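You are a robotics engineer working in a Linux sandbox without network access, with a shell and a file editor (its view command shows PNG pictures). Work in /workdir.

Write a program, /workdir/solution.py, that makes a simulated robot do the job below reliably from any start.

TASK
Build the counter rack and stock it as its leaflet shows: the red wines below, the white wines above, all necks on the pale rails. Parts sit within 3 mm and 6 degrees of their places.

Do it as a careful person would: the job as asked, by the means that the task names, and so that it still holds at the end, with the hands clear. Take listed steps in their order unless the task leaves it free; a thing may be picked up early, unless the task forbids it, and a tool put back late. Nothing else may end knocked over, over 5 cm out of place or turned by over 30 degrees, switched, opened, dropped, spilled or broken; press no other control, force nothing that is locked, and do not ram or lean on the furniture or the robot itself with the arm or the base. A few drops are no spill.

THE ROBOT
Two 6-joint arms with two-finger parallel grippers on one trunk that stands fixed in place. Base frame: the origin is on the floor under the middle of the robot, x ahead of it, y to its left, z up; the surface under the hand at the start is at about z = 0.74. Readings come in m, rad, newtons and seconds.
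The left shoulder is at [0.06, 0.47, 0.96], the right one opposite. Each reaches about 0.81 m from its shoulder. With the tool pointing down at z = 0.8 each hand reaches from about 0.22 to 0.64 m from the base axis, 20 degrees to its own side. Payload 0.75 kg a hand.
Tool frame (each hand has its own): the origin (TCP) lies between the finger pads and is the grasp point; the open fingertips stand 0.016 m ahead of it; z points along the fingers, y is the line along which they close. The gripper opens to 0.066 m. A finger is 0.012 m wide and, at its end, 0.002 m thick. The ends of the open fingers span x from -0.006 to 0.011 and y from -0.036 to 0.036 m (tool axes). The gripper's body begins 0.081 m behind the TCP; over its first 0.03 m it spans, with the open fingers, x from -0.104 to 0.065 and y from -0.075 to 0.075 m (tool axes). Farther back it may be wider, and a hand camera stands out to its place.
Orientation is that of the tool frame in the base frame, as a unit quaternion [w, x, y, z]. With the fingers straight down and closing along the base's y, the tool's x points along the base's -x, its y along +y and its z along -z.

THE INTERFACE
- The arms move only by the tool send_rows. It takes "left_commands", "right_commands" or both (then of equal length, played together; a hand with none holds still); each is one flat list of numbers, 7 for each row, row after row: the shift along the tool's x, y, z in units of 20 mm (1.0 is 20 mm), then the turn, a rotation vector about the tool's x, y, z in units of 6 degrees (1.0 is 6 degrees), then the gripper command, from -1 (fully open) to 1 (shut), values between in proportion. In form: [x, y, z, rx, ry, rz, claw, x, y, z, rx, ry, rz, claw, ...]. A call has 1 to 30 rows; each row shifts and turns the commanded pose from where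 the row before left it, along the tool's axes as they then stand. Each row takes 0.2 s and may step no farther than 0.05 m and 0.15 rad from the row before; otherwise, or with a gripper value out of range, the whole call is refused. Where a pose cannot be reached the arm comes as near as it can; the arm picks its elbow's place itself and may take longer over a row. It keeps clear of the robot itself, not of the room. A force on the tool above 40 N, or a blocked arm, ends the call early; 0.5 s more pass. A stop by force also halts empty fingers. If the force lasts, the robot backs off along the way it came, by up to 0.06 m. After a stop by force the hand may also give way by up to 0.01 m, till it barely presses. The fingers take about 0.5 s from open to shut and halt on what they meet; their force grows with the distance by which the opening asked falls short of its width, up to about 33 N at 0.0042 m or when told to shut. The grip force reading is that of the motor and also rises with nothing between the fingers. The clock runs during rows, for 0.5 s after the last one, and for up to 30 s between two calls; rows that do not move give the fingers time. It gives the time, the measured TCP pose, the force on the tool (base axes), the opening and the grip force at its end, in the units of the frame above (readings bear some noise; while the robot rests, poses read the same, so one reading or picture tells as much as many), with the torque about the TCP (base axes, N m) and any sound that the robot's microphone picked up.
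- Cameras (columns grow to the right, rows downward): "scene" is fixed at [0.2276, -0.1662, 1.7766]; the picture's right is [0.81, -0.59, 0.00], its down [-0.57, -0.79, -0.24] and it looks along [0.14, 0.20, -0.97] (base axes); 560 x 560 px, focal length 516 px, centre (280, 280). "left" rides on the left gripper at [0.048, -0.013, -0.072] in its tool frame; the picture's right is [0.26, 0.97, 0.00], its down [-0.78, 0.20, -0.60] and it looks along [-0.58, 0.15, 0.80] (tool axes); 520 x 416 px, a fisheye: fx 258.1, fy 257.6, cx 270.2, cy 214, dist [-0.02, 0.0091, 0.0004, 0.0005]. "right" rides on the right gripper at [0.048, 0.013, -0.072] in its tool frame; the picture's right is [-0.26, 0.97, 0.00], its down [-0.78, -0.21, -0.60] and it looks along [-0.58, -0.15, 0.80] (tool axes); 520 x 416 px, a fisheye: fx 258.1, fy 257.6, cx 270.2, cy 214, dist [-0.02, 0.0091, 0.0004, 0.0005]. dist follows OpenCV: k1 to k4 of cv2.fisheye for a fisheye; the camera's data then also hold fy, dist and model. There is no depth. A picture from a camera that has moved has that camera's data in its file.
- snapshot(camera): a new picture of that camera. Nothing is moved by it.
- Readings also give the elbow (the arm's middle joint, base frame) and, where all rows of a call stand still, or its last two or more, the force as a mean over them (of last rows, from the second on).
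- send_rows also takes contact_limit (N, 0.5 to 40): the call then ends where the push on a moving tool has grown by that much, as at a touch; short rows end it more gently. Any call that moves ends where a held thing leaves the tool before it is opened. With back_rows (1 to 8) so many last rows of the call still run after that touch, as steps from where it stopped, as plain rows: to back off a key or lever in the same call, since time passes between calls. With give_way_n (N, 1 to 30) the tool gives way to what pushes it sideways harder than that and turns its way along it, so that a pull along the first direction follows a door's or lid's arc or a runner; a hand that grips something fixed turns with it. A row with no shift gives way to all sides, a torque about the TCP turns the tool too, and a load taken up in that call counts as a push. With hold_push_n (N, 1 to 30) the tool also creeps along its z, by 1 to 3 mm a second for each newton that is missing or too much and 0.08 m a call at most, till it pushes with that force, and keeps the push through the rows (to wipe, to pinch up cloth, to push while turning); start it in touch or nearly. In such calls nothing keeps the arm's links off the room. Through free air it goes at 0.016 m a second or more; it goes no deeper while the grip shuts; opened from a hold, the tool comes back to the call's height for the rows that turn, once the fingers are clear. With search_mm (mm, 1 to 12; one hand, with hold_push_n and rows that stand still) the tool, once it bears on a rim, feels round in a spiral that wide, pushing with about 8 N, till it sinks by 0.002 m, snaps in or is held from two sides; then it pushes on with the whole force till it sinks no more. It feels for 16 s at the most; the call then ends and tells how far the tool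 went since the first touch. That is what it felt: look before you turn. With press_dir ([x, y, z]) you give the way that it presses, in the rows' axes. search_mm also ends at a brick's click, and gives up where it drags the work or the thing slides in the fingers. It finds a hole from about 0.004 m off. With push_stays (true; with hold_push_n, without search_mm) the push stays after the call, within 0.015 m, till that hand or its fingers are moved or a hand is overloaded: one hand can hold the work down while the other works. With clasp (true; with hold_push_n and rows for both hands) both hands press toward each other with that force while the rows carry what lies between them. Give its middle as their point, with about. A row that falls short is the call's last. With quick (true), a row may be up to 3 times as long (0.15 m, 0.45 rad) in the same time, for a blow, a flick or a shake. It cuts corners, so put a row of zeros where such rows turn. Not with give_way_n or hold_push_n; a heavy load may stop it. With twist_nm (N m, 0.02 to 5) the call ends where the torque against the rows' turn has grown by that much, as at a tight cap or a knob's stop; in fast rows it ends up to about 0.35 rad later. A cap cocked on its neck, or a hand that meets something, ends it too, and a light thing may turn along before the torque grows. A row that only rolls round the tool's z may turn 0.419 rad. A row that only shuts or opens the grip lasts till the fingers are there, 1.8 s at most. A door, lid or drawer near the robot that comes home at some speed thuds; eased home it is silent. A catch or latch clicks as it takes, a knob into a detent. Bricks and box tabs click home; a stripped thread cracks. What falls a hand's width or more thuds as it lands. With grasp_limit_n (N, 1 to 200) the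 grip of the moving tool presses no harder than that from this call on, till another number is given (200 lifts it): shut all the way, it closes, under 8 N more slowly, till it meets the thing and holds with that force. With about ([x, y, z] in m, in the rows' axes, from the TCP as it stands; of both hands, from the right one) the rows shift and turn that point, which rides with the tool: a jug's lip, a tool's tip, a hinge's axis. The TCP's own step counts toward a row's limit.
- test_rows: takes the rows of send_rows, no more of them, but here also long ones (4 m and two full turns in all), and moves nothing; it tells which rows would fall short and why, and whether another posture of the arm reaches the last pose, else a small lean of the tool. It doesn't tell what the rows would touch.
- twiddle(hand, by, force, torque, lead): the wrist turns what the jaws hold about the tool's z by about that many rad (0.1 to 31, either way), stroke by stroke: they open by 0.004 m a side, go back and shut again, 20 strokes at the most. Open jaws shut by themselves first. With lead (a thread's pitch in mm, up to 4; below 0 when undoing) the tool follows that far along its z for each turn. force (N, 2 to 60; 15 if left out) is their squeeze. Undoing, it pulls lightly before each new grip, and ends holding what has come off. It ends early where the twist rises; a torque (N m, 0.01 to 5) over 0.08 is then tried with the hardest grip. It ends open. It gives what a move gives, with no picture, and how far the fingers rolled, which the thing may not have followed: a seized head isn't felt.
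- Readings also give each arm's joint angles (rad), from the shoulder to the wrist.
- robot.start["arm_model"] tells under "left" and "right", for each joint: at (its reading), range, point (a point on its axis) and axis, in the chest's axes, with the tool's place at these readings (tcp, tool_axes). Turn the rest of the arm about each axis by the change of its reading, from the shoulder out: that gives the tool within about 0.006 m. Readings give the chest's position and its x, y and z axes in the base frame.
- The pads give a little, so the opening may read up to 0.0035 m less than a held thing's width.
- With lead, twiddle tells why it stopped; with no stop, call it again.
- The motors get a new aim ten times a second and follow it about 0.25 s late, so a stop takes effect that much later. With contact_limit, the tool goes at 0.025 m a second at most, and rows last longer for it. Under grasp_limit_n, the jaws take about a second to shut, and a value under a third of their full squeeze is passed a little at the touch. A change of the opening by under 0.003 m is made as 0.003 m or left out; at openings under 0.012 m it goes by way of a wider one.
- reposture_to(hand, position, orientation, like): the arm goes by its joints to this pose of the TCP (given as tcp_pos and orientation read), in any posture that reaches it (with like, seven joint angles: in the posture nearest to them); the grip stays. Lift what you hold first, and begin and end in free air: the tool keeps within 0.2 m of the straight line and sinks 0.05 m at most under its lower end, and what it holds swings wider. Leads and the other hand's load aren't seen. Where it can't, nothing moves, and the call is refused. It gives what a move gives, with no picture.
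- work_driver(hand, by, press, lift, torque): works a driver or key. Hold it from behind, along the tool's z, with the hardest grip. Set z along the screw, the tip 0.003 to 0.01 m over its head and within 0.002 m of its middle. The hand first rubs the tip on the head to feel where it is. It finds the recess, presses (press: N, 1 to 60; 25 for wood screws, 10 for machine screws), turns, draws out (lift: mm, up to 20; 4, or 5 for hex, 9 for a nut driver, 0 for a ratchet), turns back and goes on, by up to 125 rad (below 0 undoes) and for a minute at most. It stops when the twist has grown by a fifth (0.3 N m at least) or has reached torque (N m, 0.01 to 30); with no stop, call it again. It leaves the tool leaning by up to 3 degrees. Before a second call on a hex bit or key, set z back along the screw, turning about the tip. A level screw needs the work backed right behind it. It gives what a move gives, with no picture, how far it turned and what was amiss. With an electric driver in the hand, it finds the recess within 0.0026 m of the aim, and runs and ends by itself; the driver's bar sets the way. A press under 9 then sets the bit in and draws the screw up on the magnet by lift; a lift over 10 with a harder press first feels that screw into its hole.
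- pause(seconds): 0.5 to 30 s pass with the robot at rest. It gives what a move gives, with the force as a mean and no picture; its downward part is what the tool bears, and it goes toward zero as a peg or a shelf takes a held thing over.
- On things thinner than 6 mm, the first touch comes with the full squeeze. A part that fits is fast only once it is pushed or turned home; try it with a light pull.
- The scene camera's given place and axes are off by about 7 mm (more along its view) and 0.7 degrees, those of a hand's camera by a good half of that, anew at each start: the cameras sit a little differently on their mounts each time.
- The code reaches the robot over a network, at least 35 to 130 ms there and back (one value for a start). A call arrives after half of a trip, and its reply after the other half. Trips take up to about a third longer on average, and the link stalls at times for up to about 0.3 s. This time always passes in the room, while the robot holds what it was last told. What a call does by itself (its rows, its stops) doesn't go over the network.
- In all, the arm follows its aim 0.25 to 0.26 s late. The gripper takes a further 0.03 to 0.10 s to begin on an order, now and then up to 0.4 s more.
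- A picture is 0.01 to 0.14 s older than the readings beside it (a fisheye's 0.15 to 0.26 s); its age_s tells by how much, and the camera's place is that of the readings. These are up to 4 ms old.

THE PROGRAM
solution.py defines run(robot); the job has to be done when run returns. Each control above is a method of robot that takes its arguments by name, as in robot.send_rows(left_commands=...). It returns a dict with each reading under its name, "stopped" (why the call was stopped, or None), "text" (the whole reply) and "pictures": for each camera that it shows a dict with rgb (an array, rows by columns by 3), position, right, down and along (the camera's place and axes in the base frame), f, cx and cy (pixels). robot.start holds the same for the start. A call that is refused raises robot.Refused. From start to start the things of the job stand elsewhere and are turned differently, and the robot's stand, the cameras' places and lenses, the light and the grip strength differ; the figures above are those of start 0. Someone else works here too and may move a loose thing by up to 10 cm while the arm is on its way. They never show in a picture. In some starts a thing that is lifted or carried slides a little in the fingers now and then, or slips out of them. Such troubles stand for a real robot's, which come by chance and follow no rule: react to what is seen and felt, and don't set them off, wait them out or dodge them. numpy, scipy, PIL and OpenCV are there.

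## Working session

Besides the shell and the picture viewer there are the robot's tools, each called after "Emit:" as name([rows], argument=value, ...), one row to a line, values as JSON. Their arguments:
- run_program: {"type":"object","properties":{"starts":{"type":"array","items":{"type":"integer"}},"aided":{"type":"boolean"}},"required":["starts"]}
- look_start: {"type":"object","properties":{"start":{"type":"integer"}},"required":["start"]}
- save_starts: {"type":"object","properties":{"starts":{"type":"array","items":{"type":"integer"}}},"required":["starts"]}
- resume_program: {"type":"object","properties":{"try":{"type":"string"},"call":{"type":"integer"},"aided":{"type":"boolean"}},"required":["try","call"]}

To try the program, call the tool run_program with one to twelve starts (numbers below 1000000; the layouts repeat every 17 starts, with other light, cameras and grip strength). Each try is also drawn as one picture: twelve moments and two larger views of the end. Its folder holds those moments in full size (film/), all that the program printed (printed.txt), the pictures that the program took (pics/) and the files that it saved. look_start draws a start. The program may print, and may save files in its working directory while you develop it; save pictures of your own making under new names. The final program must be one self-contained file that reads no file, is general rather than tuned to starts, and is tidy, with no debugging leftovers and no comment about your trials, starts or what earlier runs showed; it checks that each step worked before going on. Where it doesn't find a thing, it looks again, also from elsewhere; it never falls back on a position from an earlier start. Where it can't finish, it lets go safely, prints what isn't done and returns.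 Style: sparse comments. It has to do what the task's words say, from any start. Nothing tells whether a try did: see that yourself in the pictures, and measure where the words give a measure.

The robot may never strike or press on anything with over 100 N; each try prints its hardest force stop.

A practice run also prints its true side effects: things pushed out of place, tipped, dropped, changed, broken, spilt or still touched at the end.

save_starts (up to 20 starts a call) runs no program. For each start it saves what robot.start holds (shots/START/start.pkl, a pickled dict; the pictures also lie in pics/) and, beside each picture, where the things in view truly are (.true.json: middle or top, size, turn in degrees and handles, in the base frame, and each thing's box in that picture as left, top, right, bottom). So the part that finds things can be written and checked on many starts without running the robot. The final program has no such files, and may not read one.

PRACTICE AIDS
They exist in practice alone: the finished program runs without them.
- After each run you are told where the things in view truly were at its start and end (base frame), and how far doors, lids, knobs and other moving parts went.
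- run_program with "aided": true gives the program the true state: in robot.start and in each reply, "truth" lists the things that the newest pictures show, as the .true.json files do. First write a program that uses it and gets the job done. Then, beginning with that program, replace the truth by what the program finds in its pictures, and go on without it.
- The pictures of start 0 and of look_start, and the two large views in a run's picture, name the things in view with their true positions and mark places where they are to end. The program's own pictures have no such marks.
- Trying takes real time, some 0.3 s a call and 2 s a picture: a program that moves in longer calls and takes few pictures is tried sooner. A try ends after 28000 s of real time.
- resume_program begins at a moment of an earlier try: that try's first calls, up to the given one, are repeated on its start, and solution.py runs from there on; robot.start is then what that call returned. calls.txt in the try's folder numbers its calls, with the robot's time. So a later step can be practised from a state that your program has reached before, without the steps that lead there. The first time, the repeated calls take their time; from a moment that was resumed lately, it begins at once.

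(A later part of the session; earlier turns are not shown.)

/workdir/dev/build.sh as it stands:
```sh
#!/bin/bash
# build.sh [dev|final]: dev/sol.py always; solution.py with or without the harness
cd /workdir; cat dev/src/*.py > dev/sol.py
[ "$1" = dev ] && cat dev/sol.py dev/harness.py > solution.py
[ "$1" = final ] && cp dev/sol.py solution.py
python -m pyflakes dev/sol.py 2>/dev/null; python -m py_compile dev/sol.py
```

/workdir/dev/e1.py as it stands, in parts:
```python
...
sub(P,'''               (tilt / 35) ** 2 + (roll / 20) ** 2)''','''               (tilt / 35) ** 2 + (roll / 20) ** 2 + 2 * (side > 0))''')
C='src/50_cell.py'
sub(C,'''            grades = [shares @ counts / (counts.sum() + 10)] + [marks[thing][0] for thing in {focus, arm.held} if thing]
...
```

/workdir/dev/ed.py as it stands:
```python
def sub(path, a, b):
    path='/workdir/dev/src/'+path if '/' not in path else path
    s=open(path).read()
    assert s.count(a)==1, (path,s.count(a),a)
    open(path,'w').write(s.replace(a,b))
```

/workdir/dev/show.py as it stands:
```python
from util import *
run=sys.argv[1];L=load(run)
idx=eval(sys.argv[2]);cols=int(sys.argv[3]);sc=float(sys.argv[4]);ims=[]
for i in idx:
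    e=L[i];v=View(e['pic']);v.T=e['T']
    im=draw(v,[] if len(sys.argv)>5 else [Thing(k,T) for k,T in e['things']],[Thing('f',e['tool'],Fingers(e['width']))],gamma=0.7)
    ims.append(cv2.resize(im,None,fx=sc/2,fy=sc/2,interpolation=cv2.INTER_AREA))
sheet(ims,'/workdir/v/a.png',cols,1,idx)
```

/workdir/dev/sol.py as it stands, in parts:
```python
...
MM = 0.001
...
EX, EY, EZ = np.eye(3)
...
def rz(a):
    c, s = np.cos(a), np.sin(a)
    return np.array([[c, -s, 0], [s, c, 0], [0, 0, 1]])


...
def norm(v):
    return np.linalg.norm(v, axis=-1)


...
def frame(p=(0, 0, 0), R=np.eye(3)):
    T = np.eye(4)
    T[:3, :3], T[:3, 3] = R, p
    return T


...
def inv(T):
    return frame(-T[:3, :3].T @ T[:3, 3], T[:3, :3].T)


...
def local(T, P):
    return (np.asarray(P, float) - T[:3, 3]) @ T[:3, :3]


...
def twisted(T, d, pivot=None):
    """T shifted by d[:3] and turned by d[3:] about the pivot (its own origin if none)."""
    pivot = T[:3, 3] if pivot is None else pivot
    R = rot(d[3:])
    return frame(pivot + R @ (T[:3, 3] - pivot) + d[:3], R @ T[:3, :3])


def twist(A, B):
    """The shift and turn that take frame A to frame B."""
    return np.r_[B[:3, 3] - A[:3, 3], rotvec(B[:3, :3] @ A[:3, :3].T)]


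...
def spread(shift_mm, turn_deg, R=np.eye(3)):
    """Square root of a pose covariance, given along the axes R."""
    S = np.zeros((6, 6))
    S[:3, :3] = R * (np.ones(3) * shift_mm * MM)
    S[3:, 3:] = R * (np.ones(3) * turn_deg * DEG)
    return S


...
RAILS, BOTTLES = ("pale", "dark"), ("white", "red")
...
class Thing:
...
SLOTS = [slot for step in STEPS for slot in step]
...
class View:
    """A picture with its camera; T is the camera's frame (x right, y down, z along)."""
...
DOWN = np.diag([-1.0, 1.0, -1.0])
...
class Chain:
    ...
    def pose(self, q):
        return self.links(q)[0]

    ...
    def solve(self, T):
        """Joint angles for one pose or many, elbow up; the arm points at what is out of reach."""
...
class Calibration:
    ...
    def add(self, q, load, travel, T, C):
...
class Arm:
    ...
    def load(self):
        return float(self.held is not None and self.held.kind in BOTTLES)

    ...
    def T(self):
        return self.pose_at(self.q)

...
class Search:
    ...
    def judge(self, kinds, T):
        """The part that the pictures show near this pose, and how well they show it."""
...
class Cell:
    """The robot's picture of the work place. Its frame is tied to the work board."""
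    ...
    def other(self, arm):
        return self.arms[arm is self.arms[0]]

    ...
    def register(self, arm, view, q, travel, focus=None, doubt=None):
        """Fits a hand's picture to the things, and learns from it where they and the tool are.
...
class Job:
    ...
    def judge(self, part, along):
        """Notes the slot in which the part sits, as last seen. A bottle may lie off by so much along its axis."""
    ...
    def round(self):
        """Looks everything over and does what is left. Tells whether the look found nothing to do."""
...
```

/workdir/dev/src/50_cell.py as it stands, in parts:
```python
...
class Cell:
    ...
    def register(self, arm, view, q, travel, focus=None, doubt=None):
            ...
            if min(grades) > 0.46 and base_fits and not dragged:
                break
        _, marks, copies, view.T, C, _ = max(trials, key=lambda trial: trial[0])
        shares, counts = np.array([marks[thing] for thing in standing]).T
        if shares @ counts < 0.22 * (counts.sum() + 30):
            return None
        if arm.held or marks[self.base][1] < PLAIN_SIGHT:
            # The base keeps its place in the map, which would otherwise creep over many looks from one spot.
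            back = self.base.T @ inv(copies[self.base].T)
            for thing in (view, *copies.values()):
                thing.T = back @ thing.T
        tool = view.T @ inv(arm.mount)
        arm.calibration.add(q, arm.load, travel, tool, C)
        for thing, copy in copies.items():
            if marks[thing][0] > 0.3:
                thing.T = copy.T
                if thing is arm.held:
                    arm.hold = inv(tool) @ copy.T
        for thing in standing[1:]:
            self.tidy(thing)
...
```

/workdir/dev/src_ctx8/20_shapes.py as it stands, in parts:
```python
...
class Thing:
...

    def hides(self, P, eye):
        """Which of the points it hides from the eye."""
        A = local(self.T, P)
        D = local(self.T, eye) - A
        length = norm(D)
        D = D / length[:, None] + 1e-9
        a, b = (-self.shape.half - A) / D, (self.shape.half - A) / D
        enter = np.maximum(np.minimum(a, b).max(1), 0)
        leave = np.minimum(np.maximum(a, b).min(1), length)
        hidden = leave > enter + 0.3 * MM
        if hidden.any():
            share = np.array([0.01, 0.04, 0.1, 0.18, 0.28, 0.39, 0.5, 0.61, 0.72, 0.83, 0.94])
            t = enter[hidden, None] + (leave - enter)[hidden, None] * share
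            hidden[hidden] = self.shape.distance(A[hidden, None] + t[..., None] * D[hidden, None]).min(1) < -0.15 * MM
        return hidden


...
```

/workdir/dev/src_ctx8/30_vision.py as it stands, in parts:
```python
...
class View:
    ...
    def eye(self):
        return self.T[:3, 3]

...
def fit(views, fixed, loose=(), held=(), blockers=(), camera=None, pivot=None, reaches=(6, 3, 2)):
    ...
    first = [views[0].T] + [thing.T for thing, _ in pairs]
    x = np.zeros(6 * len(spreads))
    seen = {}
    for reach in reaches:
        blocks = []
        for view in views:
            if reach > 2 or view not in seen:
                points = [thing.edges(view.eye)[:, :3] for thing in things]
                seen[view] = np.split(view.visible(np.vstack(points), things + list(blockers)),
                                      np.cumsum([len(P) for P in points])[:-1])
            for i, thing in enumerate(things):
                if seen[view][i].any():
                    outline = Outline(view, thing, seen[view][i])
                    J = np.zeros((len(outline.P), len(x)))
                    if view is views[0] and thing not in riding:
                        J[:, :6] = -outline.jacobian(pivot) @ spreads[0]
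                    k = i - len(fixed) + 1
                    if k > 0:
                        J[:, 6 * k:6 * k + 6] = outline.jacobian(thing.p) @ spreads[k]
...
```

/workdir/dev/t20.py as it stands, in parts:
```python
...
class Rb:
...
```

```bash
cd /workdir/dev && cat > /tmp/e.py <<'E'
from ed import sub
sub('20_shapes.py','''    def hides(self, P, eye):
        """Which of the points it hides from the eye."""
        A = local(self.T, P)
''','''    def hides(self, P, eye, margin=0.0):
        """Which of the points it hides from the eye, if swollen by the margin."""
        A, half = local(self.T, P), self.shape.half + margin
''')
sub('20_shapes.py','''(-self.shape.half - A) / D, (self.shape.half - A) / D''','''(-half - A) / D, (half - A) / D''')
sub('20_shapes.py''','''.min(1) < -0.15 * MM''','''.min(1) < margin - 0.15 * MM''')
sub('30_vision.py','''                seen[view] = np.split(view.visible(np.vstack(points), things + list(blockers)),
                                      np.cumsum([len(P) for P in points])[:-1])
''','''                P, ends = np.vstack(points), np.cumsum([len(some) for some in points])
                visible = view.visible(P, things + list(blockers))
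                # Edges that pass close behind a held thing would be taken for its own outline.
                behind = np.flatnonzero(visible[:ends[-1 - len(riding)]])
                for thing in riding[1:]:
                    visible[behind] &= ~thing.hides(P[behind], view.eye, 1.5 * MM)
                seen[view] = np.split(visible, ends[:-1])
''')
E
PYTHONPATH=. python /tmp/e.py && ./build.sh dev; python t65.py 031_start202 102 170 4;  python t65.py 031_start205 205 217 2
```

```text
102 [  0.77  87.03   0.58  65.26   0.71 138.04] cam [ 1.7 -0.3  0.1] base [-0. -0.  0.] err [-1.1  0.5 -0.3]
106 [  0.66  84.32   0.51  77.75   0.69 138.  ] cam [ 0.1 -0.1  0.1] base [0. 0. 0.] err [-0.8 -0.4 -0. ]
110 [  0.68  92.01   0.53  65.76   0.68 139.05] cam [-0.9 -0.4 -1.6] base [0. 0. 0.] err [-0.  -0.3 -0.1]
114 [  0.59  86.65   0.51  55.79   0.67 139.04] cam [ 0.  -0.5 -0. ] base [0. 0. 0.] err [-0.1 -0.7  0.7]
118 [  0.59  99.09   0.53  92.55   0.67 143.95] cam [-0.  -0.2 -0.5] base [0. 0. 0.] err [0.1 0.1 0.4]
122 [  0.63  96.6    0.57  85.24   0.7  146.98] cam [ 0.3 -0.   0.6] base [0. 0. 0.] err [-0.4 -0.1  0.4]
126 [  0.6   94.54   0.52  78.98   0.66 147.02] cam [-0.  -0.3  0.3] base [0. 0. 0.] err [ 0.4 -0.3  0.1]
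130 [ 0.63 60.3   0.6  25.14  0.6  29.09] cam [  4.3   1.4 -10.7] base [0.  0.  0.4] err [  6.7  -0.4 -14.5]
134 None cam [ 0. -0.  0.] base [0.  0.  1.1] err [ 17.5 -13.1 -41.9]
138 None cam [ 0. -0.  0.] base [0.  0.  1.1] err [ 17.5 -12.1 -41.9]
142 None cam [ 0. -0.  0.] base [0.  0.  1.1] err [ 16.5 -14.1 -33.9]
146 None cam [ 0. -0.  0.] base [0.  0.  1.1] err [ 13.5 -11.1 -35.9]
150 None cam [ 0. -0.  0.] base [0.  0.  1.1] err [ 20.5 -15.1 -45.9]
154 None cam [ 0. -0.  0.] base [0.  0.  1.1] err [ 19.5 -16.1 -33.9]
158 None cam [ 0. -0.  0.] base [0.  0.  1.1] err [ 22.5 -13.1 -36.9]
162 None cam [ 0. -0.  0.] base [0.  0.  1.1] err [ 21.5 -13.1 -32.9]
166 None cam [ 0. -0.  0.] base [0.  0.  1.1] err [ 16.5 -12.1 -36.9]
205 [  0.72 122.68   0.53 112.94   0.66 229.03] cam [-0.5 -0.1  0.6] base [0. 0. 0.] err [-1.4  0.3 -1.6]
207 [  0.62 109.57   0.56 110.88   0.67 233.12] cam [0.1 0.  0.3] base [0. 0. 0.] err [-1.4 -0.1 -0.3]
209 [  0.4  123.1    0.55 110.75   0.67 233.17] cam [ 0.2 -0.2  1. ] base [0. 0. 0.] err [-0.7 -0.6 -1. ]
211 [  0.31 114.51   0.54 110.35   0.67 233.18] cam [-0.2  0.3 -1. ] base [0. 0. 0.] err [-1.3 -0.2 -0.4]
213 [  0.39 103.75   0.52 110.89   0.65 233.15] cam [-0.3  0.1 -0.1] base [0. 0. 0.] err [-0.7  0.2 -0.2]
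215 [  0.38  82.85   0.57 123.27   0.69 235.01] cam [-0.5  0.  -0.6] base [0. 0. 0.] err [-0.5  0.  -0.6]
```

```bash
cd /workdir/dev && cat > /tmp/e.py <<'E'
from ed import sub
sub('50_cell.py','''            back = self.base.T @ inv(copies[self.base].T)
            for thing in (view, *copies.values()):
                thing.T = back @ thing.T
''','''            seen = copies[self.base].T
            for thing in (view, *copies.values()):
                thing.T = twisted(thing.T, twist(seen, self.base.T), seen[:3, 3])
''')
E
PYTHONPATH=. python /tmp/e.py && ./build.sh dev; python t65.py 031_start202 102 170 8; python show.py 031_start205 "[205,211]" 2 1.5
```

```text
102 [  0.77  87.03   0.58  65.26   0.71 138.04] cam [ 1.7 -0.3  0.1] base [0. 0. 0.] err [-1.1  0.5 -0.3]
110 [  0.68  92.01   0.53  65.76   0.68 139.05] cam [-0.9 -0.4 -1.6] base [0. 0. 0.] err [-0.  -0.3 -0.1]
118 [  0.6   97.32   0.53  93.55   0.67 146.69] cam [-0.1 -0.2 -0.5] base [0. 0. 0.] err [0.  0.1 0.4]
126 [  0.59  94.55   0.52  78.98   0.65 147.04] cam [-0.1 -0.2  0.4] base [0. 0. 0.] err [ 0.3 -0.3  0.2]
134 [  0.62 106.52   0.53  86.86   0.63 189.51] cam [ 0.2 -0.5 -0.1] base [0. 0. 0.] err [-0.4 -1.3  0.6]
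142 [  0.54 103.44   0.57 102.27   0.64 192.22] cam [0.4 0.3 0.4] base [0. 0. 0.] err [ 0.1 -0.6  0.8]
150 [  0.55 124.98   0.64  67.99   0.65 195.42] cam [ 0.2 -0.8 -0.5] base [0. 0. 0.] err [ 0.5 -2.   0.9]
158 [  0.52 118.88   0.53  88.86   0.66 195.73] cam [ 0.2 -0.1  0. ] base [0. 0. 0.] err [ 0.3 -2.   0.5]
166 [  0.5  128.39   0.6  112.52   0.66 195.82] cam [-0.3  0.1 -0.6] base [0. 0. 0.] err [-0.1 -1.2  0.4]
```

View /workdir/v/a.png

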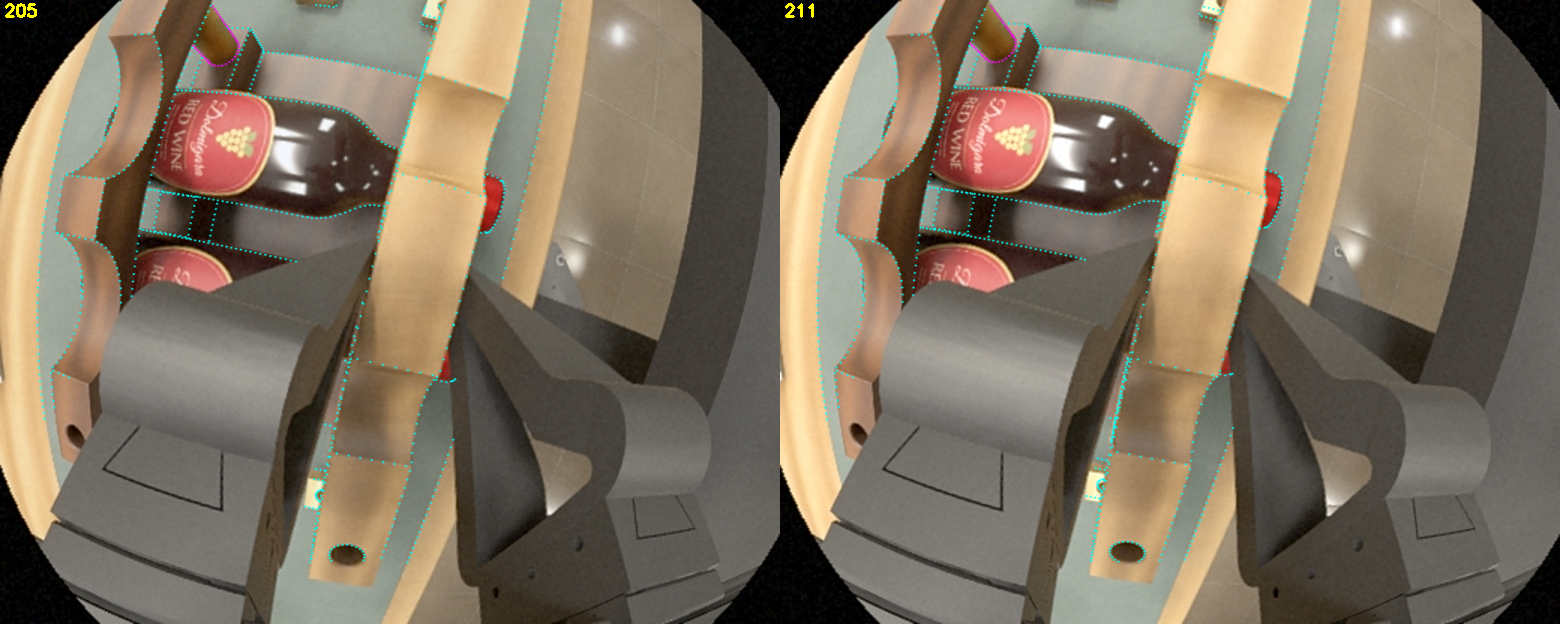

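```bash
cd /workdir/dev && cat > t67.py <<'E'
from t20 import *
import collections
G=collections.defaultdict(list);st=pickle.load(open('/workdir/shots/0/start.pkl','rb'))
for run in sys.argv[1:]:
    L=load(run);c=Cell(Rb(st));arms={a.name:a for a in c.arms};on=False
    home={a:a.chain.solve(frame(a.chain.shoulder + rz(0.8*a.side) @ (0.27, 0, 0.08), rz(0.8*a.side) @ DOWN)) for a in c.arms}
    for i,e in enumerate(L):
        a=arms[e['arm']];c.other(a).q=home[c.other(a)]
        tr=e['truth']['things'] if isinstance(e['truth'],dict) else e['truth'];b=[t for t in tr if 'base' in t['name']]
        if b: tb=np.array(b[0]['centre'])-0.02*EZ
        a.travel+=1.3*norm(e['q']-a.q);a.q=e['q'];a.mount=e['mount'];a.width=e['width']
        k,T0=e['things'][-1];B=e['things'][1][1]
        near=e['held'] and min(norm(local(B,T0[:3,3])-sl.pose[:3,3]) for sl in SLOTS if sl.kind==k)<0.05
        if not near:
            on=False;a.held=None
            a.calibration.add(a.q,float(e['held'] and k in BOTTLES),a.travel,e['tool'],spread(0.2,0.07)**2);continue
        if not on:
            on=True;tt=[Thing(*r) for r in e['before']];c.board,c.base,c.leaflet=tt[:3];c.parts=tt[3:];j=Job(Rb(st));j.cell=c
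            for p in c.parts: j.judge(p,4*MM)
            a.held=Thing(k,np.eye(4));a.hold=e['hold0'];c.parts.append(a.held)
        m=c.register(a,View(e['pic']),a.q,a.travel,a.held,spread((0.6,0.2,0.6),(0.4,1.5,0.4),a.T[:3,:3]))
        old=T0[:3,3]-B[:3,3];t=min((np.array(t['centre'])-tb for t in tr),key=lambda t:norm(t-old))
        if norm(t-old)<0.01: G[k].append(np.r_[(old-t)*1e3,(a.held.p-c.base.p-t)*1e3])
for k,v in G.items():
    v=np.array(v);print(k,len(v),'rms',np.sqrt((v**2).mean(0)).round(2),'mean',v.mean(0).round(2),'max',np.abs(v).max(0).round(1))
E
(python t67.py 031_start20{0,1,3} > /tmp/a.txt & python t67.py 031_start20{4,5,6,7} > /tmp/b.txt; wait; cat /tmp/a.txt /tmp/b.txt)
```

```text
red 85 rms [0.53 0.54 0.86 0.56 0.53 0.92] mean [ 0.22 -0.13  0.64  0.3  -0.11  0.73] max [1.5 1.5 2.3 1.6 1.3 2.4]
post 179 rms [0.67 0.58 0.67 0.59 0.59 0.68] mean [-0.37  0.24  0.45 -0.32  0.21  0.47] max [1.7 1.4 2.  1.5 1.5 2.1]
dark 32 rms [0.42 0.48 0.51 0.46 0.89 0.52] mean [-0.01 -0.33  0.19  0.03 -0.78  0.22] max [0.8 0.9 1.4 0.9 1.6 1.5]
pale 41 rms [0.84 0.95 0.79 0.66 0.62 0.71] mean [0.29 0.63 0.01 0.23 0.22 0.12] max [2.3 1.6 2.9 1.2 1.4 2.6]
white 45 rms [0.62 0.56 0.8  0.66 0.59 0.79] mean [ 0.45 -0.37  0.53  0.48 -0.36  0.51] max [1.3 1.5 3.6 1.4 1.6 3.6]
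red 77 rms [0.45 0.51 1.04 0.41 0.67 1.39] mean [0.02 0.21 0.83 0.05 0.16 1.01] max [1.3 1.4 2.9 1.2 3.1 5.6]
post 287 rms [0.82 0.63 0.61 0.81 0.66 0.62] mean [-0.28  0.25  0.39 -0.12  0.25  0.41] max [2.5 1.9 2.2 2.4 1.9 2.1]
dark 60 rms [0.53 0.96 0.63 0.56 1.12 0.62] mean [-0.41  0.57  0.05 -0.47  0.57  0.1 ] max [1.3 2.4 3.6 1.3 2.6 3.7]
pale 75 rms [1.04 0.61 0.78 0.71 0.71 1.09] mean [-0.77  0.1  -0.24 -0.3  -0.38 -0.75] max [2.9 1.4 1.8 1.6 1.6 2.4]
white 64 rms [0.84 0.51 0.72 0.81 0.5  0.76] mean [0.1  0.1  0.47 0.27 0.11 0.53] max [3.5 1.5 3.5 3.1 1.5 3.5]
```

```bash
cd /workdir/dev && sed -i 's|^for k,v in G.items():|        if norm(t-old)<0.01 and max(norm(old-t),norm(a.held.p-c.base.p-t))>2.9e-3: print(run,i,k,G[k][-1].round(1),np.round([m[c.board],m[c.base],m[a.held]],2).ravel())\nfor k,v in G.items():|' t67.py && (python t67.py 031_start20{4,5} > /tmp/a.txt & python t67.py 031_start20{6,7} > /tmp/b.txt; wait; cat /tmp/a.txt /tmp/b.txt | grep 031)
```

```text
031_start205 51 red [0.2 0.2 1.3 0.5 0.6 2.9] [  0.75 117.52   0.59 149.28   0.47 136.17]
031_start205 238 white [1.4 1.5 3.5 1.5 1.5 3.5] [  0.79 309.43   0.55  64.26   0.61 137.71]
031_start206 45 red [ 0.6 -0.6  0.6  0.4 -3.1  5.6] [  0.72 201.35   0.72 201.29   0.41 131.73]
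031_start206 46 red [ 0.4  0.   0.6 -0.2 -2.2  4.5] [  0.73 180.33   0.72 202.36   0.45 126.51]
031_start206 72 post [-1.6  1.4  2.1 -1.4  1.4  2. ] [  0.81 166.47   0.66 151.04   0.78  89.42]
031_start206 182 pale [-2.9  0.8  1.8 -0.1 -0.7 -1.5] [  0.68 217.94   0.54 158.15   0.7  224.17]
031_start206 203 white [-3.5 -0.6  0.1 -3.1 -0.5  0.1] [  0.73 467.52   0.42 142.68   0.59 138.9 ]
031_start206 204 white [-3.4  0.4 -0.1 -2.7  0.4 -0. ] [  0.74 428.76   0.44 146.49   0.6  138.88]
031_start207 40 red [0.1 0.9 2.9 0.2 1.  2.9] [  0.56  56.8    0.64  56.64   0.47 132.44]
031_start207 169 dark [ 0.2  0.2  3.6 -0.1 -0.9  3.7] [  0.71 213.84   0.62 141.71   0.71 157.82]
```

Emit:
run_program(starts=[208,209,210,211,212,213,214,215], aided=true)

```text
start 208: the program ran to its end; ended at 628 s after 488 calls; force stops 0; side effects: none; picture: runs/032_start208/film.png
truly, at the start (base frame, m): brass rack post middle [0.287, 0.014, 0.775], turned 54.0 degrees; brass rack post middle [0.471, 0.095, 0.785], turned 12.0 degrees; brass rack post middle [0.401, 0.132, 0.785], turned -89.0 degrees; brass rack post middle [0.514, -0.217, 0.785], turned 41.0 degrees; pale neck rail middle [0.568, -0.26, 0.764], turned 93.0 degrees; dark body rail middle [0.601, 0.149, 0.764], turned 108.0 degrees; sealed red quarter bottle middle [0.415, 0.195, 0.775], turned 90.0 degrees; sealed red quarter bottle middle [0.415, 0.283, 0.775], turned 90.0 degrees; sealed white quarter bottle middle [0.415, -0.295, 0.775], turned 90.0 degrees; sealed white quarter bottle middle [0.415, -0.383, 0.775], turned 90.0 degrees; bottle rack base middle [0.419, -0.05, 0.77], turned -90.0 degrees; counter rack work board middle [0.459, -0.05, 0.751], turned -90.0 degrees
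truly, at the end (base frame, m): brass rack post middle [0.477, -0.138, 0.812], turned -63.0 degrees; brass rack post middle [0.362, 0.04, 0.812], turned -73.0 degrees; pale neck rail middle [0.362, -0.049, 0.849], turned 90.0 degrees; dark body rail middle [0.477, -0.049, 0.849], turned 90.0 degrees; sealed red quarter bottle middle [0.419, -0.085, 0.796], turned 90.0 degrees; sealed red quarter bottle middle [0.417, -0.013, 0.796], turned 90.0 degrees; sealed white quarter bottle middle [0.418, -0.085, 0.869], turned 90.0 degrees; sealed white quarter bottle middle [0.418, -0.013, 0.869], turned 90.0 degrees; chocolate carton middle [0.384, 0.695, 0.75], turned -90.0 degrees; sealed tea tin middle [0.504, 0.695, 0.751], turned -90.0 degrees
the left arm was stopped: the held thing left the tool
the rack is built and stocked
sim 628 s, real 692 s, looks 199, troubles 1

start 209: the program ran to its end; ended at 972 s after 682 calls; force stops 0; side effects: none; picture: runs/032_start209/film.png
truly, at the start (base frame, m): brass rack post middle [0.386, 0.321, 0.749], turned 173.0 degrees; brass rack post middle [0.499, -0.061, 0.785], turned -108.0 degrees; brass rack post middle [0.476, 0.047, 0.785], turned 136.0 degrees; brass rack post middle [0.433, -0.265, 0.785], turned -105.0 degrees; pale neck rail middle [0.56, -0.198, 0.764], turned -112.0 degrees; dark body rail middle [0.532, 0.188, 0.764], turned 75.0 degrees; sealed red quarter bottle middle [0.365, 0.145, 0.775], turned 90.0 degrees; sealed red quarter bottle middle [0.365, 0.233, 0.775], turned 90.0 degrees; sealed white quarter bottle middle [0.365, -0.345, 0.775], turned 90.0 degrees; sealed white quarter bottle middle [0.365, -0.433, 0.775], turned 90.0 degrees; bottle rack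 base middle [0.369, -0.1, 0.77], turned -90.0 degrees; counter rack work board middle [0.409, -0.1, 0.751], turned -90.0 degrees; counter rack leaflet middle [0.754, -0.034, 0.873], turned -86.0 degrees
truly, at the end (base frame, m): brass rack post middle [0.429, -0.008, 0.812], turned -37.0 degrees; brass rack post middle [0.314, -0.008, 0.812], turned 146.0 degrees; brass rack post middle [0.43, -0.186, 0.812], turned -70.0 degrees; pale neck rail middle [0.56, -0.198, 0.764], turned -112.0 degrees; dark body rail middle [0.532, 0.188, 0.764], turned 75.0 degrees; sealed red quarter bottle middle [0.369, -0.133, 0.796], turned 90.0 degrees; sealed red quarter bottle middle [0.37, -0.061, 0.796], turned 90.0 degrees; sealed white quarter bottle middle [0.365, -0.345, 0.776], turned 90.0 degrees; sealed white quarter bottle middle [0.365, -0.433, 0.776], turned 90.0 degrees; chocolate carton middle [0.334, 0.645, 0.75], turned -90.0 degrees; sealed tea tin middle [0.454, 0.645, 0.751], turned -90.0 degrees
the post part is not where it should be
a post part is not to be found
a post part is not to be found
a post part is out of reach
a post part is out of reach
a post part is out of reach
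a post part is out of reach
a post part is out of reach
not done, still to be set: post, pale, dark, white, white
sim 972 s, real 1274 s, looks 292, troubles 8

start 210: the program ran to its end; ended at 982 s after 500 calls; force stops 0; side effects: none; picture: runs/032_start210/film.png
truly, at the start (base frame, m): brass rack post middle [0.537, 0.329, 0.785], turned -44.0 degrees; brass rack post middle [0.286, -0.002, 0.775], turned -156.0 degrees; brass rack post middle [0.37, -0.14, 0.785], turned 24.0 degrees; brass rack post middle [0.637, -0.166, 0.775], turned 108.0 degrees; pale neck rail middle [0.584, -0.125, 0.764], turned -90.0 degrees; dark body rail middle [0.64, 0.028, 0.76], turned 95.0 degrees; sealed red quarter bottle middle [0.415, 0.245, 0.775], turned 90.0 degrees; sealed red quarter bottle middle [0.415, 0.333, 0.775], turned 90.0 degrees; sealed white quarter bottle middle [0.415, -0.245, 0.775], turned 90.0 degrees; sealed white quarter bottle middle [0.415, -0.333, 0.775], turned 90.0 degrees; bottle rack base middle [0.419, 0.0, 0.77], turned -90.0 degrees; counter rack work board middle [0.459, 0.0, 0.751], turned -90.0 degrees
truly, at the end (base frame, m): brass rack post middle [0.358, 0.105, 0.812], turned -79.0 degrees; brass rack post middle [0.464, 0.118, 0.819], turned -140.0 degrees; brass rack post middle [0.176, -0.055, 0.055], turned 2.0 degrees; brass rack post middle [0.375, -0.072, 0.812], turned 43.0 degrees; pale neck rail middle [0.584, -0.125, 0.764], turned -90.0 degrees; dark body rail middle [0.64, 0.028, 0.76], turned 95.0 degrees; sealed red quarter bottle middle [0.417, 0.057, 0.796], turned 110.0 degrees; sealed red quarter bottle middle [0.425, -0.014, 0.796], turned 96.0 degrees; sealed white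 quarter bottle middle [0.415, -0.245, 0.776], turned 90.0 degrees; sealed white quarter bottle middle [0.415, -0.333, 0.776], turned 90.0 degrees; chocolate carton middle [0.384, 0.745, 0.75], turned -90.0 degrees; sealed tea tin middle [0.504, 0.745, 0.751], turned -90.0 degrees
the post part is not where it should be
the rack is not as it was
the rack is not as it was
the post part is not where it should be
a post part is out of reach
a post part is out of reach
a post part is out of reach
a post part is out of reach
a post part is out of reach
not done, still to be set: post, post, pale, dark, white, white
sim 982 s, real 1443 s, looks 203, troubles 9

start 211: the program ran to its end; ended at 960 s after 670 calls; force stops 0; side effects: none; picture: runs/032_start211/film.png
truly, at the start (base frame, m): brass rack post middle [0.27, -0.07, 0.785], turned -159.0 degrees; brass rack post middle [0.5, -0.279, 0.785], turned -174.0 degrees; brass rack post middle [0.266, -0.169, 0.785], turned 2.0 degrees; brass rack post middle [0.49, -0.026, 0.785], turned 12.0 degrees; pale neck rail middle [0.582, -0.354, 0.763], turned -65.0 degrees; dark body rail middle [0.581, -0.042, 0.762], turned 100.0 degrees; sealed red quarter bottle middle [0.365, 0.095, 0.775], turned 90.0 degrees; sealed red quarter bottle middle [0.365, 0.183, 0.775], turned 90.0 degrees; sealed white quarter bottle middle [0.365, -0.395, 0.775], turned 90.0 degrees; sealed white quarter bottle middle [0.365, -0.483, 0.775], turned 90.0 degrees; bottle rack base middle [0.369, -0.15, 0.77], turned -90.0 degrees; counter rack work board middle [0.409, -0.15, 0.751], turned -90.0 degrees
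truly, at the end (base frame, m): brass rack post middle [0.402, -0.288, 0.759], turned -91.0 degrees; brass rack post middle [0.321, -0.24, 0.812], turned 97.0 degrees; brass rack post middle [0.325, -0.062, 0.812], turned -175.0 degrees; brass rack post middle [0.378, -0.012, 0.759], turned -88.0 degrees; pale neck rail middle [0.532, -0.377, 0.764], turned 77.0 degrees; dark body rail middle [0.582, -0.042, 0.762], turned 100.0 degrees; sealed red quarter bottle middle [0.377, -0.188, 0.796], turned 89.0 degrees; sealed red quarter bottle middle [0.376, -0.116, 0.796], turned 90.0 degrees; sealed white quarter bottle middle [0.365, -0.395, 0.776], turned 90.0 degrees; sealed white quarter bottle middle [0.365, -0.483, 0.776], turned 90.0 degrees; chocolate carton middle [0.334, 0.595, 0.75], turned -90.0 degrees
the rack is not as it was
the post part is not where it should be
a post part is out of reach
a post part is out of reach
a post part is out of reach
a post part is out of reach
a post part is out of reach
not done, still to be set: post, post, pale, dark, white, white
sim 960 s, real 1120 s, looks 281, troubles 7

start 212: the program ran to its end; ended at 554 s after 461 calls; force stops 0; side effects: none; picture: runs/032_start212/film.png
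truly, at the start (base frame, m): brass rack post middle [0.598, 0.026, 0.752], turned -62.0 degrees; brass rack post middle [0.428, -0.399, 0.775], turned -103.0 degrees; brass rack post middle [0.533, -0.074, 0.785], turned -153.0 degrees; brass rack post middle [0.485, -0.142, 0.785], turned -171.0 degrees; pale neck rail middle [0.543, -0.228, 0.764], turned 86.0 degrees; dark body rail middle [0.55, 0.139, 0.764], turned 95.0 degrees; sealed red quarter bottle middle [0.365, 0.245, 0.775], turned 90.0 degrees; sealed red quarter bottle middle [0.365, 0.333, 0.775], turned 90.0 degrees; sealed white quarter bottle middle [0.365, -0.245, 0.775], turned 90.0 degrees; sealed white quarter bottle middle [0.365, -0.333, 0.775], turned 90.0 degrees; bottle rack base middle [0.369, 0.0, 0.77], turned -90.0 degrees; counter rack work board middle [0.409, 0.0, 0.751], turned -90.0 degrees
truly, at the end (base frame, m): brass rack post middle [0.427, 0.089, 0.812], turned 137.0 degrees; brass rack post middle [0.427, -0.089, 0.812], turned -119.0 degrees; brass rack post middle [0.312, 0.089, 0.812], turned -95.0 degrees; brass rack post middle [0.312, -0.089, 0.812], turned 167.0 degrees; pale neck rail middle [0.312, 0.0, 0.849], turned 90.0 degrees; dark body rail middle [0.427, 0.0, 0.849], turned 90.0 degrees; sealed red quarter bottle middle [0.367, 0.036, 0.796], turned 90.0 degrees; sealed red quarter bottle middle [0.368, -0.036, 0.796], turned 90.0 degrees; sealed white quarter bottle middle [0.367, -0.036, 0.869], turned 90.0 degrees; sealed white quarter bottle middle [0.367, 0.036, 0.869], turned 90.0 degrees; chocolate carton middle [0.334, 0.745, 0.75], turned -90.0 degrees; sealed tea tin middle [0.454, 0.745, 0.751], turned -90.0 degrees
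the rack is built and stocked
sim 554 s, real 694 s, looks 199, troubles 0

start 213: the program ran to its end; ended at 672 s after 505 calls; force stops 0; side effects: none; picture: runs/032_start213/film.png
truly, at the start (base frame, m): brass rack post middle [0.438, 0.137, 0.785], turned -108.0 degrees; brass rack post middle [0.47, -0.122, 0.785], turned 77.0 degrees; brass rack post middle [0.279, 0.082, 0.785], turned 129.0 degrees; pale neck rail middle [0.534, -0.175, 0.764], turned -90.0 degrees; dark body rail middle [0.555, 0.062, 0.764], turned -70.0 degrees; sealed red quarter bottle middle [0.365, 0.195, 0.775], turned 90.0 degrees; sealed red quarter bottle middle [0.365, 0.283, 0.775], turned 90.0 degrees; sealed white quarter bottle middle [0.365, -0.295, 0.775], turned 90.0 degrees; sealed white quarter bottle middle [0.365, -0.383, 0.775], turned 90.0 degrees; bottle rack base middle [0.369, -0.05, 0.77], turned -90.0 degrees; counter rack work board middle [0.409, -0.05, 0.751], turned -90.0 degrees; counter rack leaflet middle [0.751, -0.092, 0.873], turned -87.0 degrees
truly, at the end (base frame, m): brass rack post middle [0.312, 0.04, 0.812], turned -136.0 degrees; brass rack post middle [0.427, 0.039, 0.812], turned 117.0 degrees; brass rack post middle [0.427, -0.139, 0.812], turned 112.0 degrees; pale neck rail middle [0.312, -0.05, 0.849], turned 90.0 degrees; dark body rail middle [0.427, -0.049, 0.849], turned -90.0 degrees; sealed red quarter bottle middle [0.368, -0.086, 0.796], turned 90.0 degrees; sealed red quarter bottle middle [0.368, -0.014, 0.796], turned 90.0 degrees; sealed white quarter bottle middle [0.368, -0.086, 0.869], turned 90.0 degrees; sealed white quarter bottle middle [0.367, -0.014, 0.869], turned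 90.0 degrees; chocolate carton middle [0.334, 0.695, 0.75], turned -90.0 degrees; sealed tea tin middle [0.454, 0.695, 0.751], turned -90.0 degrees
the rack is built and stocked
sim 672 s, real 814 s, looks 211, troubles 0

start 214: the program ran to its end; ended at 720 s after 540 calls; force stops 0; side effects: none; picture: runs/032_start214/film.png
truly, at the start (base frame, m): brass rack post middle [0.38, 0.143, 0.785], turned -14.0 degrees; brass rack post middle [0.548, -0.083, 0.785], turned 86.0 degrees; brass rack post middle [0.564, 0.234, 0.785], turned -51.0 degrees; brass rack post middle [0.308, -0.065, 0.785], turned -21.0 degrees; pale neck rail middle [0.609, -0.216, 0.764], turned -55.0 degrees; dark body rail middle [0.593, 0.101, 0.764], turned -84.0 degrees; sealed red quarter bottle middle [0.415, 0.195, 0.775], turned 90.0 degrees; sealed red quarter bottle middle [0.415, 0.283, 0.775], turned 90.0 degrees; sealed white quarter bottle middle [0.415, -0.295, 0.775], turned 90.0 degrees; sealed white quarter bottle middle [0.415, -0.383, 0.775], turned 90.0 degrees; bottle rack base middle [0.419, -0.05, 0.77], turned -90.0 degrees; counter rack work board middle [0.459, -0.05, 0.751], turned -90.0 degrees
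truly, at the end (base frame, m): brass rack post middle [0.362, 0.039, 0.812], turned -21.0 degrees; brass rack post middle [0.477, -0.139, 0.812], turned 151.0 degrees; brass rack post middle [0.477, 0.039, 0.812], turned -65.0 degrees; pale neck rail middle [0.361, -0.05, 0.849], turned 90.0 degrees; dark body rail middle [0.477, -0.05, 0.849], turned -90.0 degrees; sealed red quarter bottle middle [0.418, -0.086, 0.796], turned 90.0 degrees; sealed red quarter bottle middle [0.419, -0.014, 0.796], turned 90.0 degrees; sealed white quarter bottle middle [0.418, -0.086, 0.869], turned 90.0 degrees; sealed white quarter bottle middle [0.417, -0.014, 0.869], turned 90.0 degrees; chocolate carton middle [0.384, 0.695, 0.75], turned -90.0 degrees; sealed tea tin middle [0.504, 0.695, 0.751], turned -90.0 degrees
the rack is built and stocked
sim 720 s, real 822 s, looks 225, troubles 0

start 215: the program ran to its end; ended at 699 s after 424 calls; force stops 1, the hardest at 40 N; side effects: none; picture: runs/032_start215/film.png
truly, at the start (base frame, m): brass rack post middle [0.359, -0.165, 0.785], turned 31.0 degrees; brass rack post middle [0.549, 0.017, 0.785], turned -39.0 degrees; brass rack post middle [0.431, 0.131, 0.785], turned -95.0 degrees; brass rack post middle [0.361, -0.421, 0.749], turned -10.0 degrees; pale neck rail middle [0.543, -0.183, 0.764], turned -120.0 degrees; dark body rail middle [0.546, 0.228, 0.764], turned 73.0 degrees; sealed red quarter bottle middle [0.365, 0.245, 0.775], turned 90.0 degrees; sealed red quarter bottle middle [0.365, 0.333, 0.775], turned 90.0 degrees; sealed white quarter bottle middle [0.365, -0.245, 0.775], turned 90.0 degrees; sealed white quarter bottle middle [0.365, -0.333, 0.775], turned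 90.0 degrees; bottle rack base middle [0.369, 0.0, 0.77], turned -90.0 degrees; counter rack work board middle [0.409, 0.0, 0.751], turned -90.0 degrees
truly, at the end (base frame, m): brass rack post middle [0.437, -0.084, 0.812], turned 25.0 degrees; brass rack post middle [0.323, -0.091, 0.812], turned -68.0 degrees; brass rack post middle [0.427, 0.093, 0.812], turned -58.0 degrees; brass rack post middle [0.37, -0.072, 0.771], turned -107.0 degrees; pale neck rail middle [0.543, -0.183, 0.764], turned -120.0 degrees; dark body rail middle [0.546, 0.228, 0.764], turned 73.0 degrees; sealed red quarter bottle middle [0.37, 0.037, 0.796], turned 93.0 degrees; sealed red quarter bottle middle [0.375, -0.035, 0.796], turned 93.0 degrees; sealed white quarter bottle middle [0.365, -0.245, 0.776], turned 90.0 degrees; sealed white quarter bottle middle [0.365, -0.333, 0.776], turned 90.0 degrees; chocolate carton middle [0.334, 0.745, 0.75], turned -90.0 degrees; sealed tea tin middle [0.454, 0.745, 0.751], turned -90.0 degrees
the right arm was stopped: the force on the tool passed its limit at 40 N (the readings are from after the stop)
the rack is not as it was
the rack is not as it was
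a post part is out of reach
a post part is out of reach
a post part is out of reach
a post part is out of reach
a post part is out of reach
not done, still to be set: post, pale, dark, white, white
sim 698 s, real 754 s, looks 173, troubles 8
```

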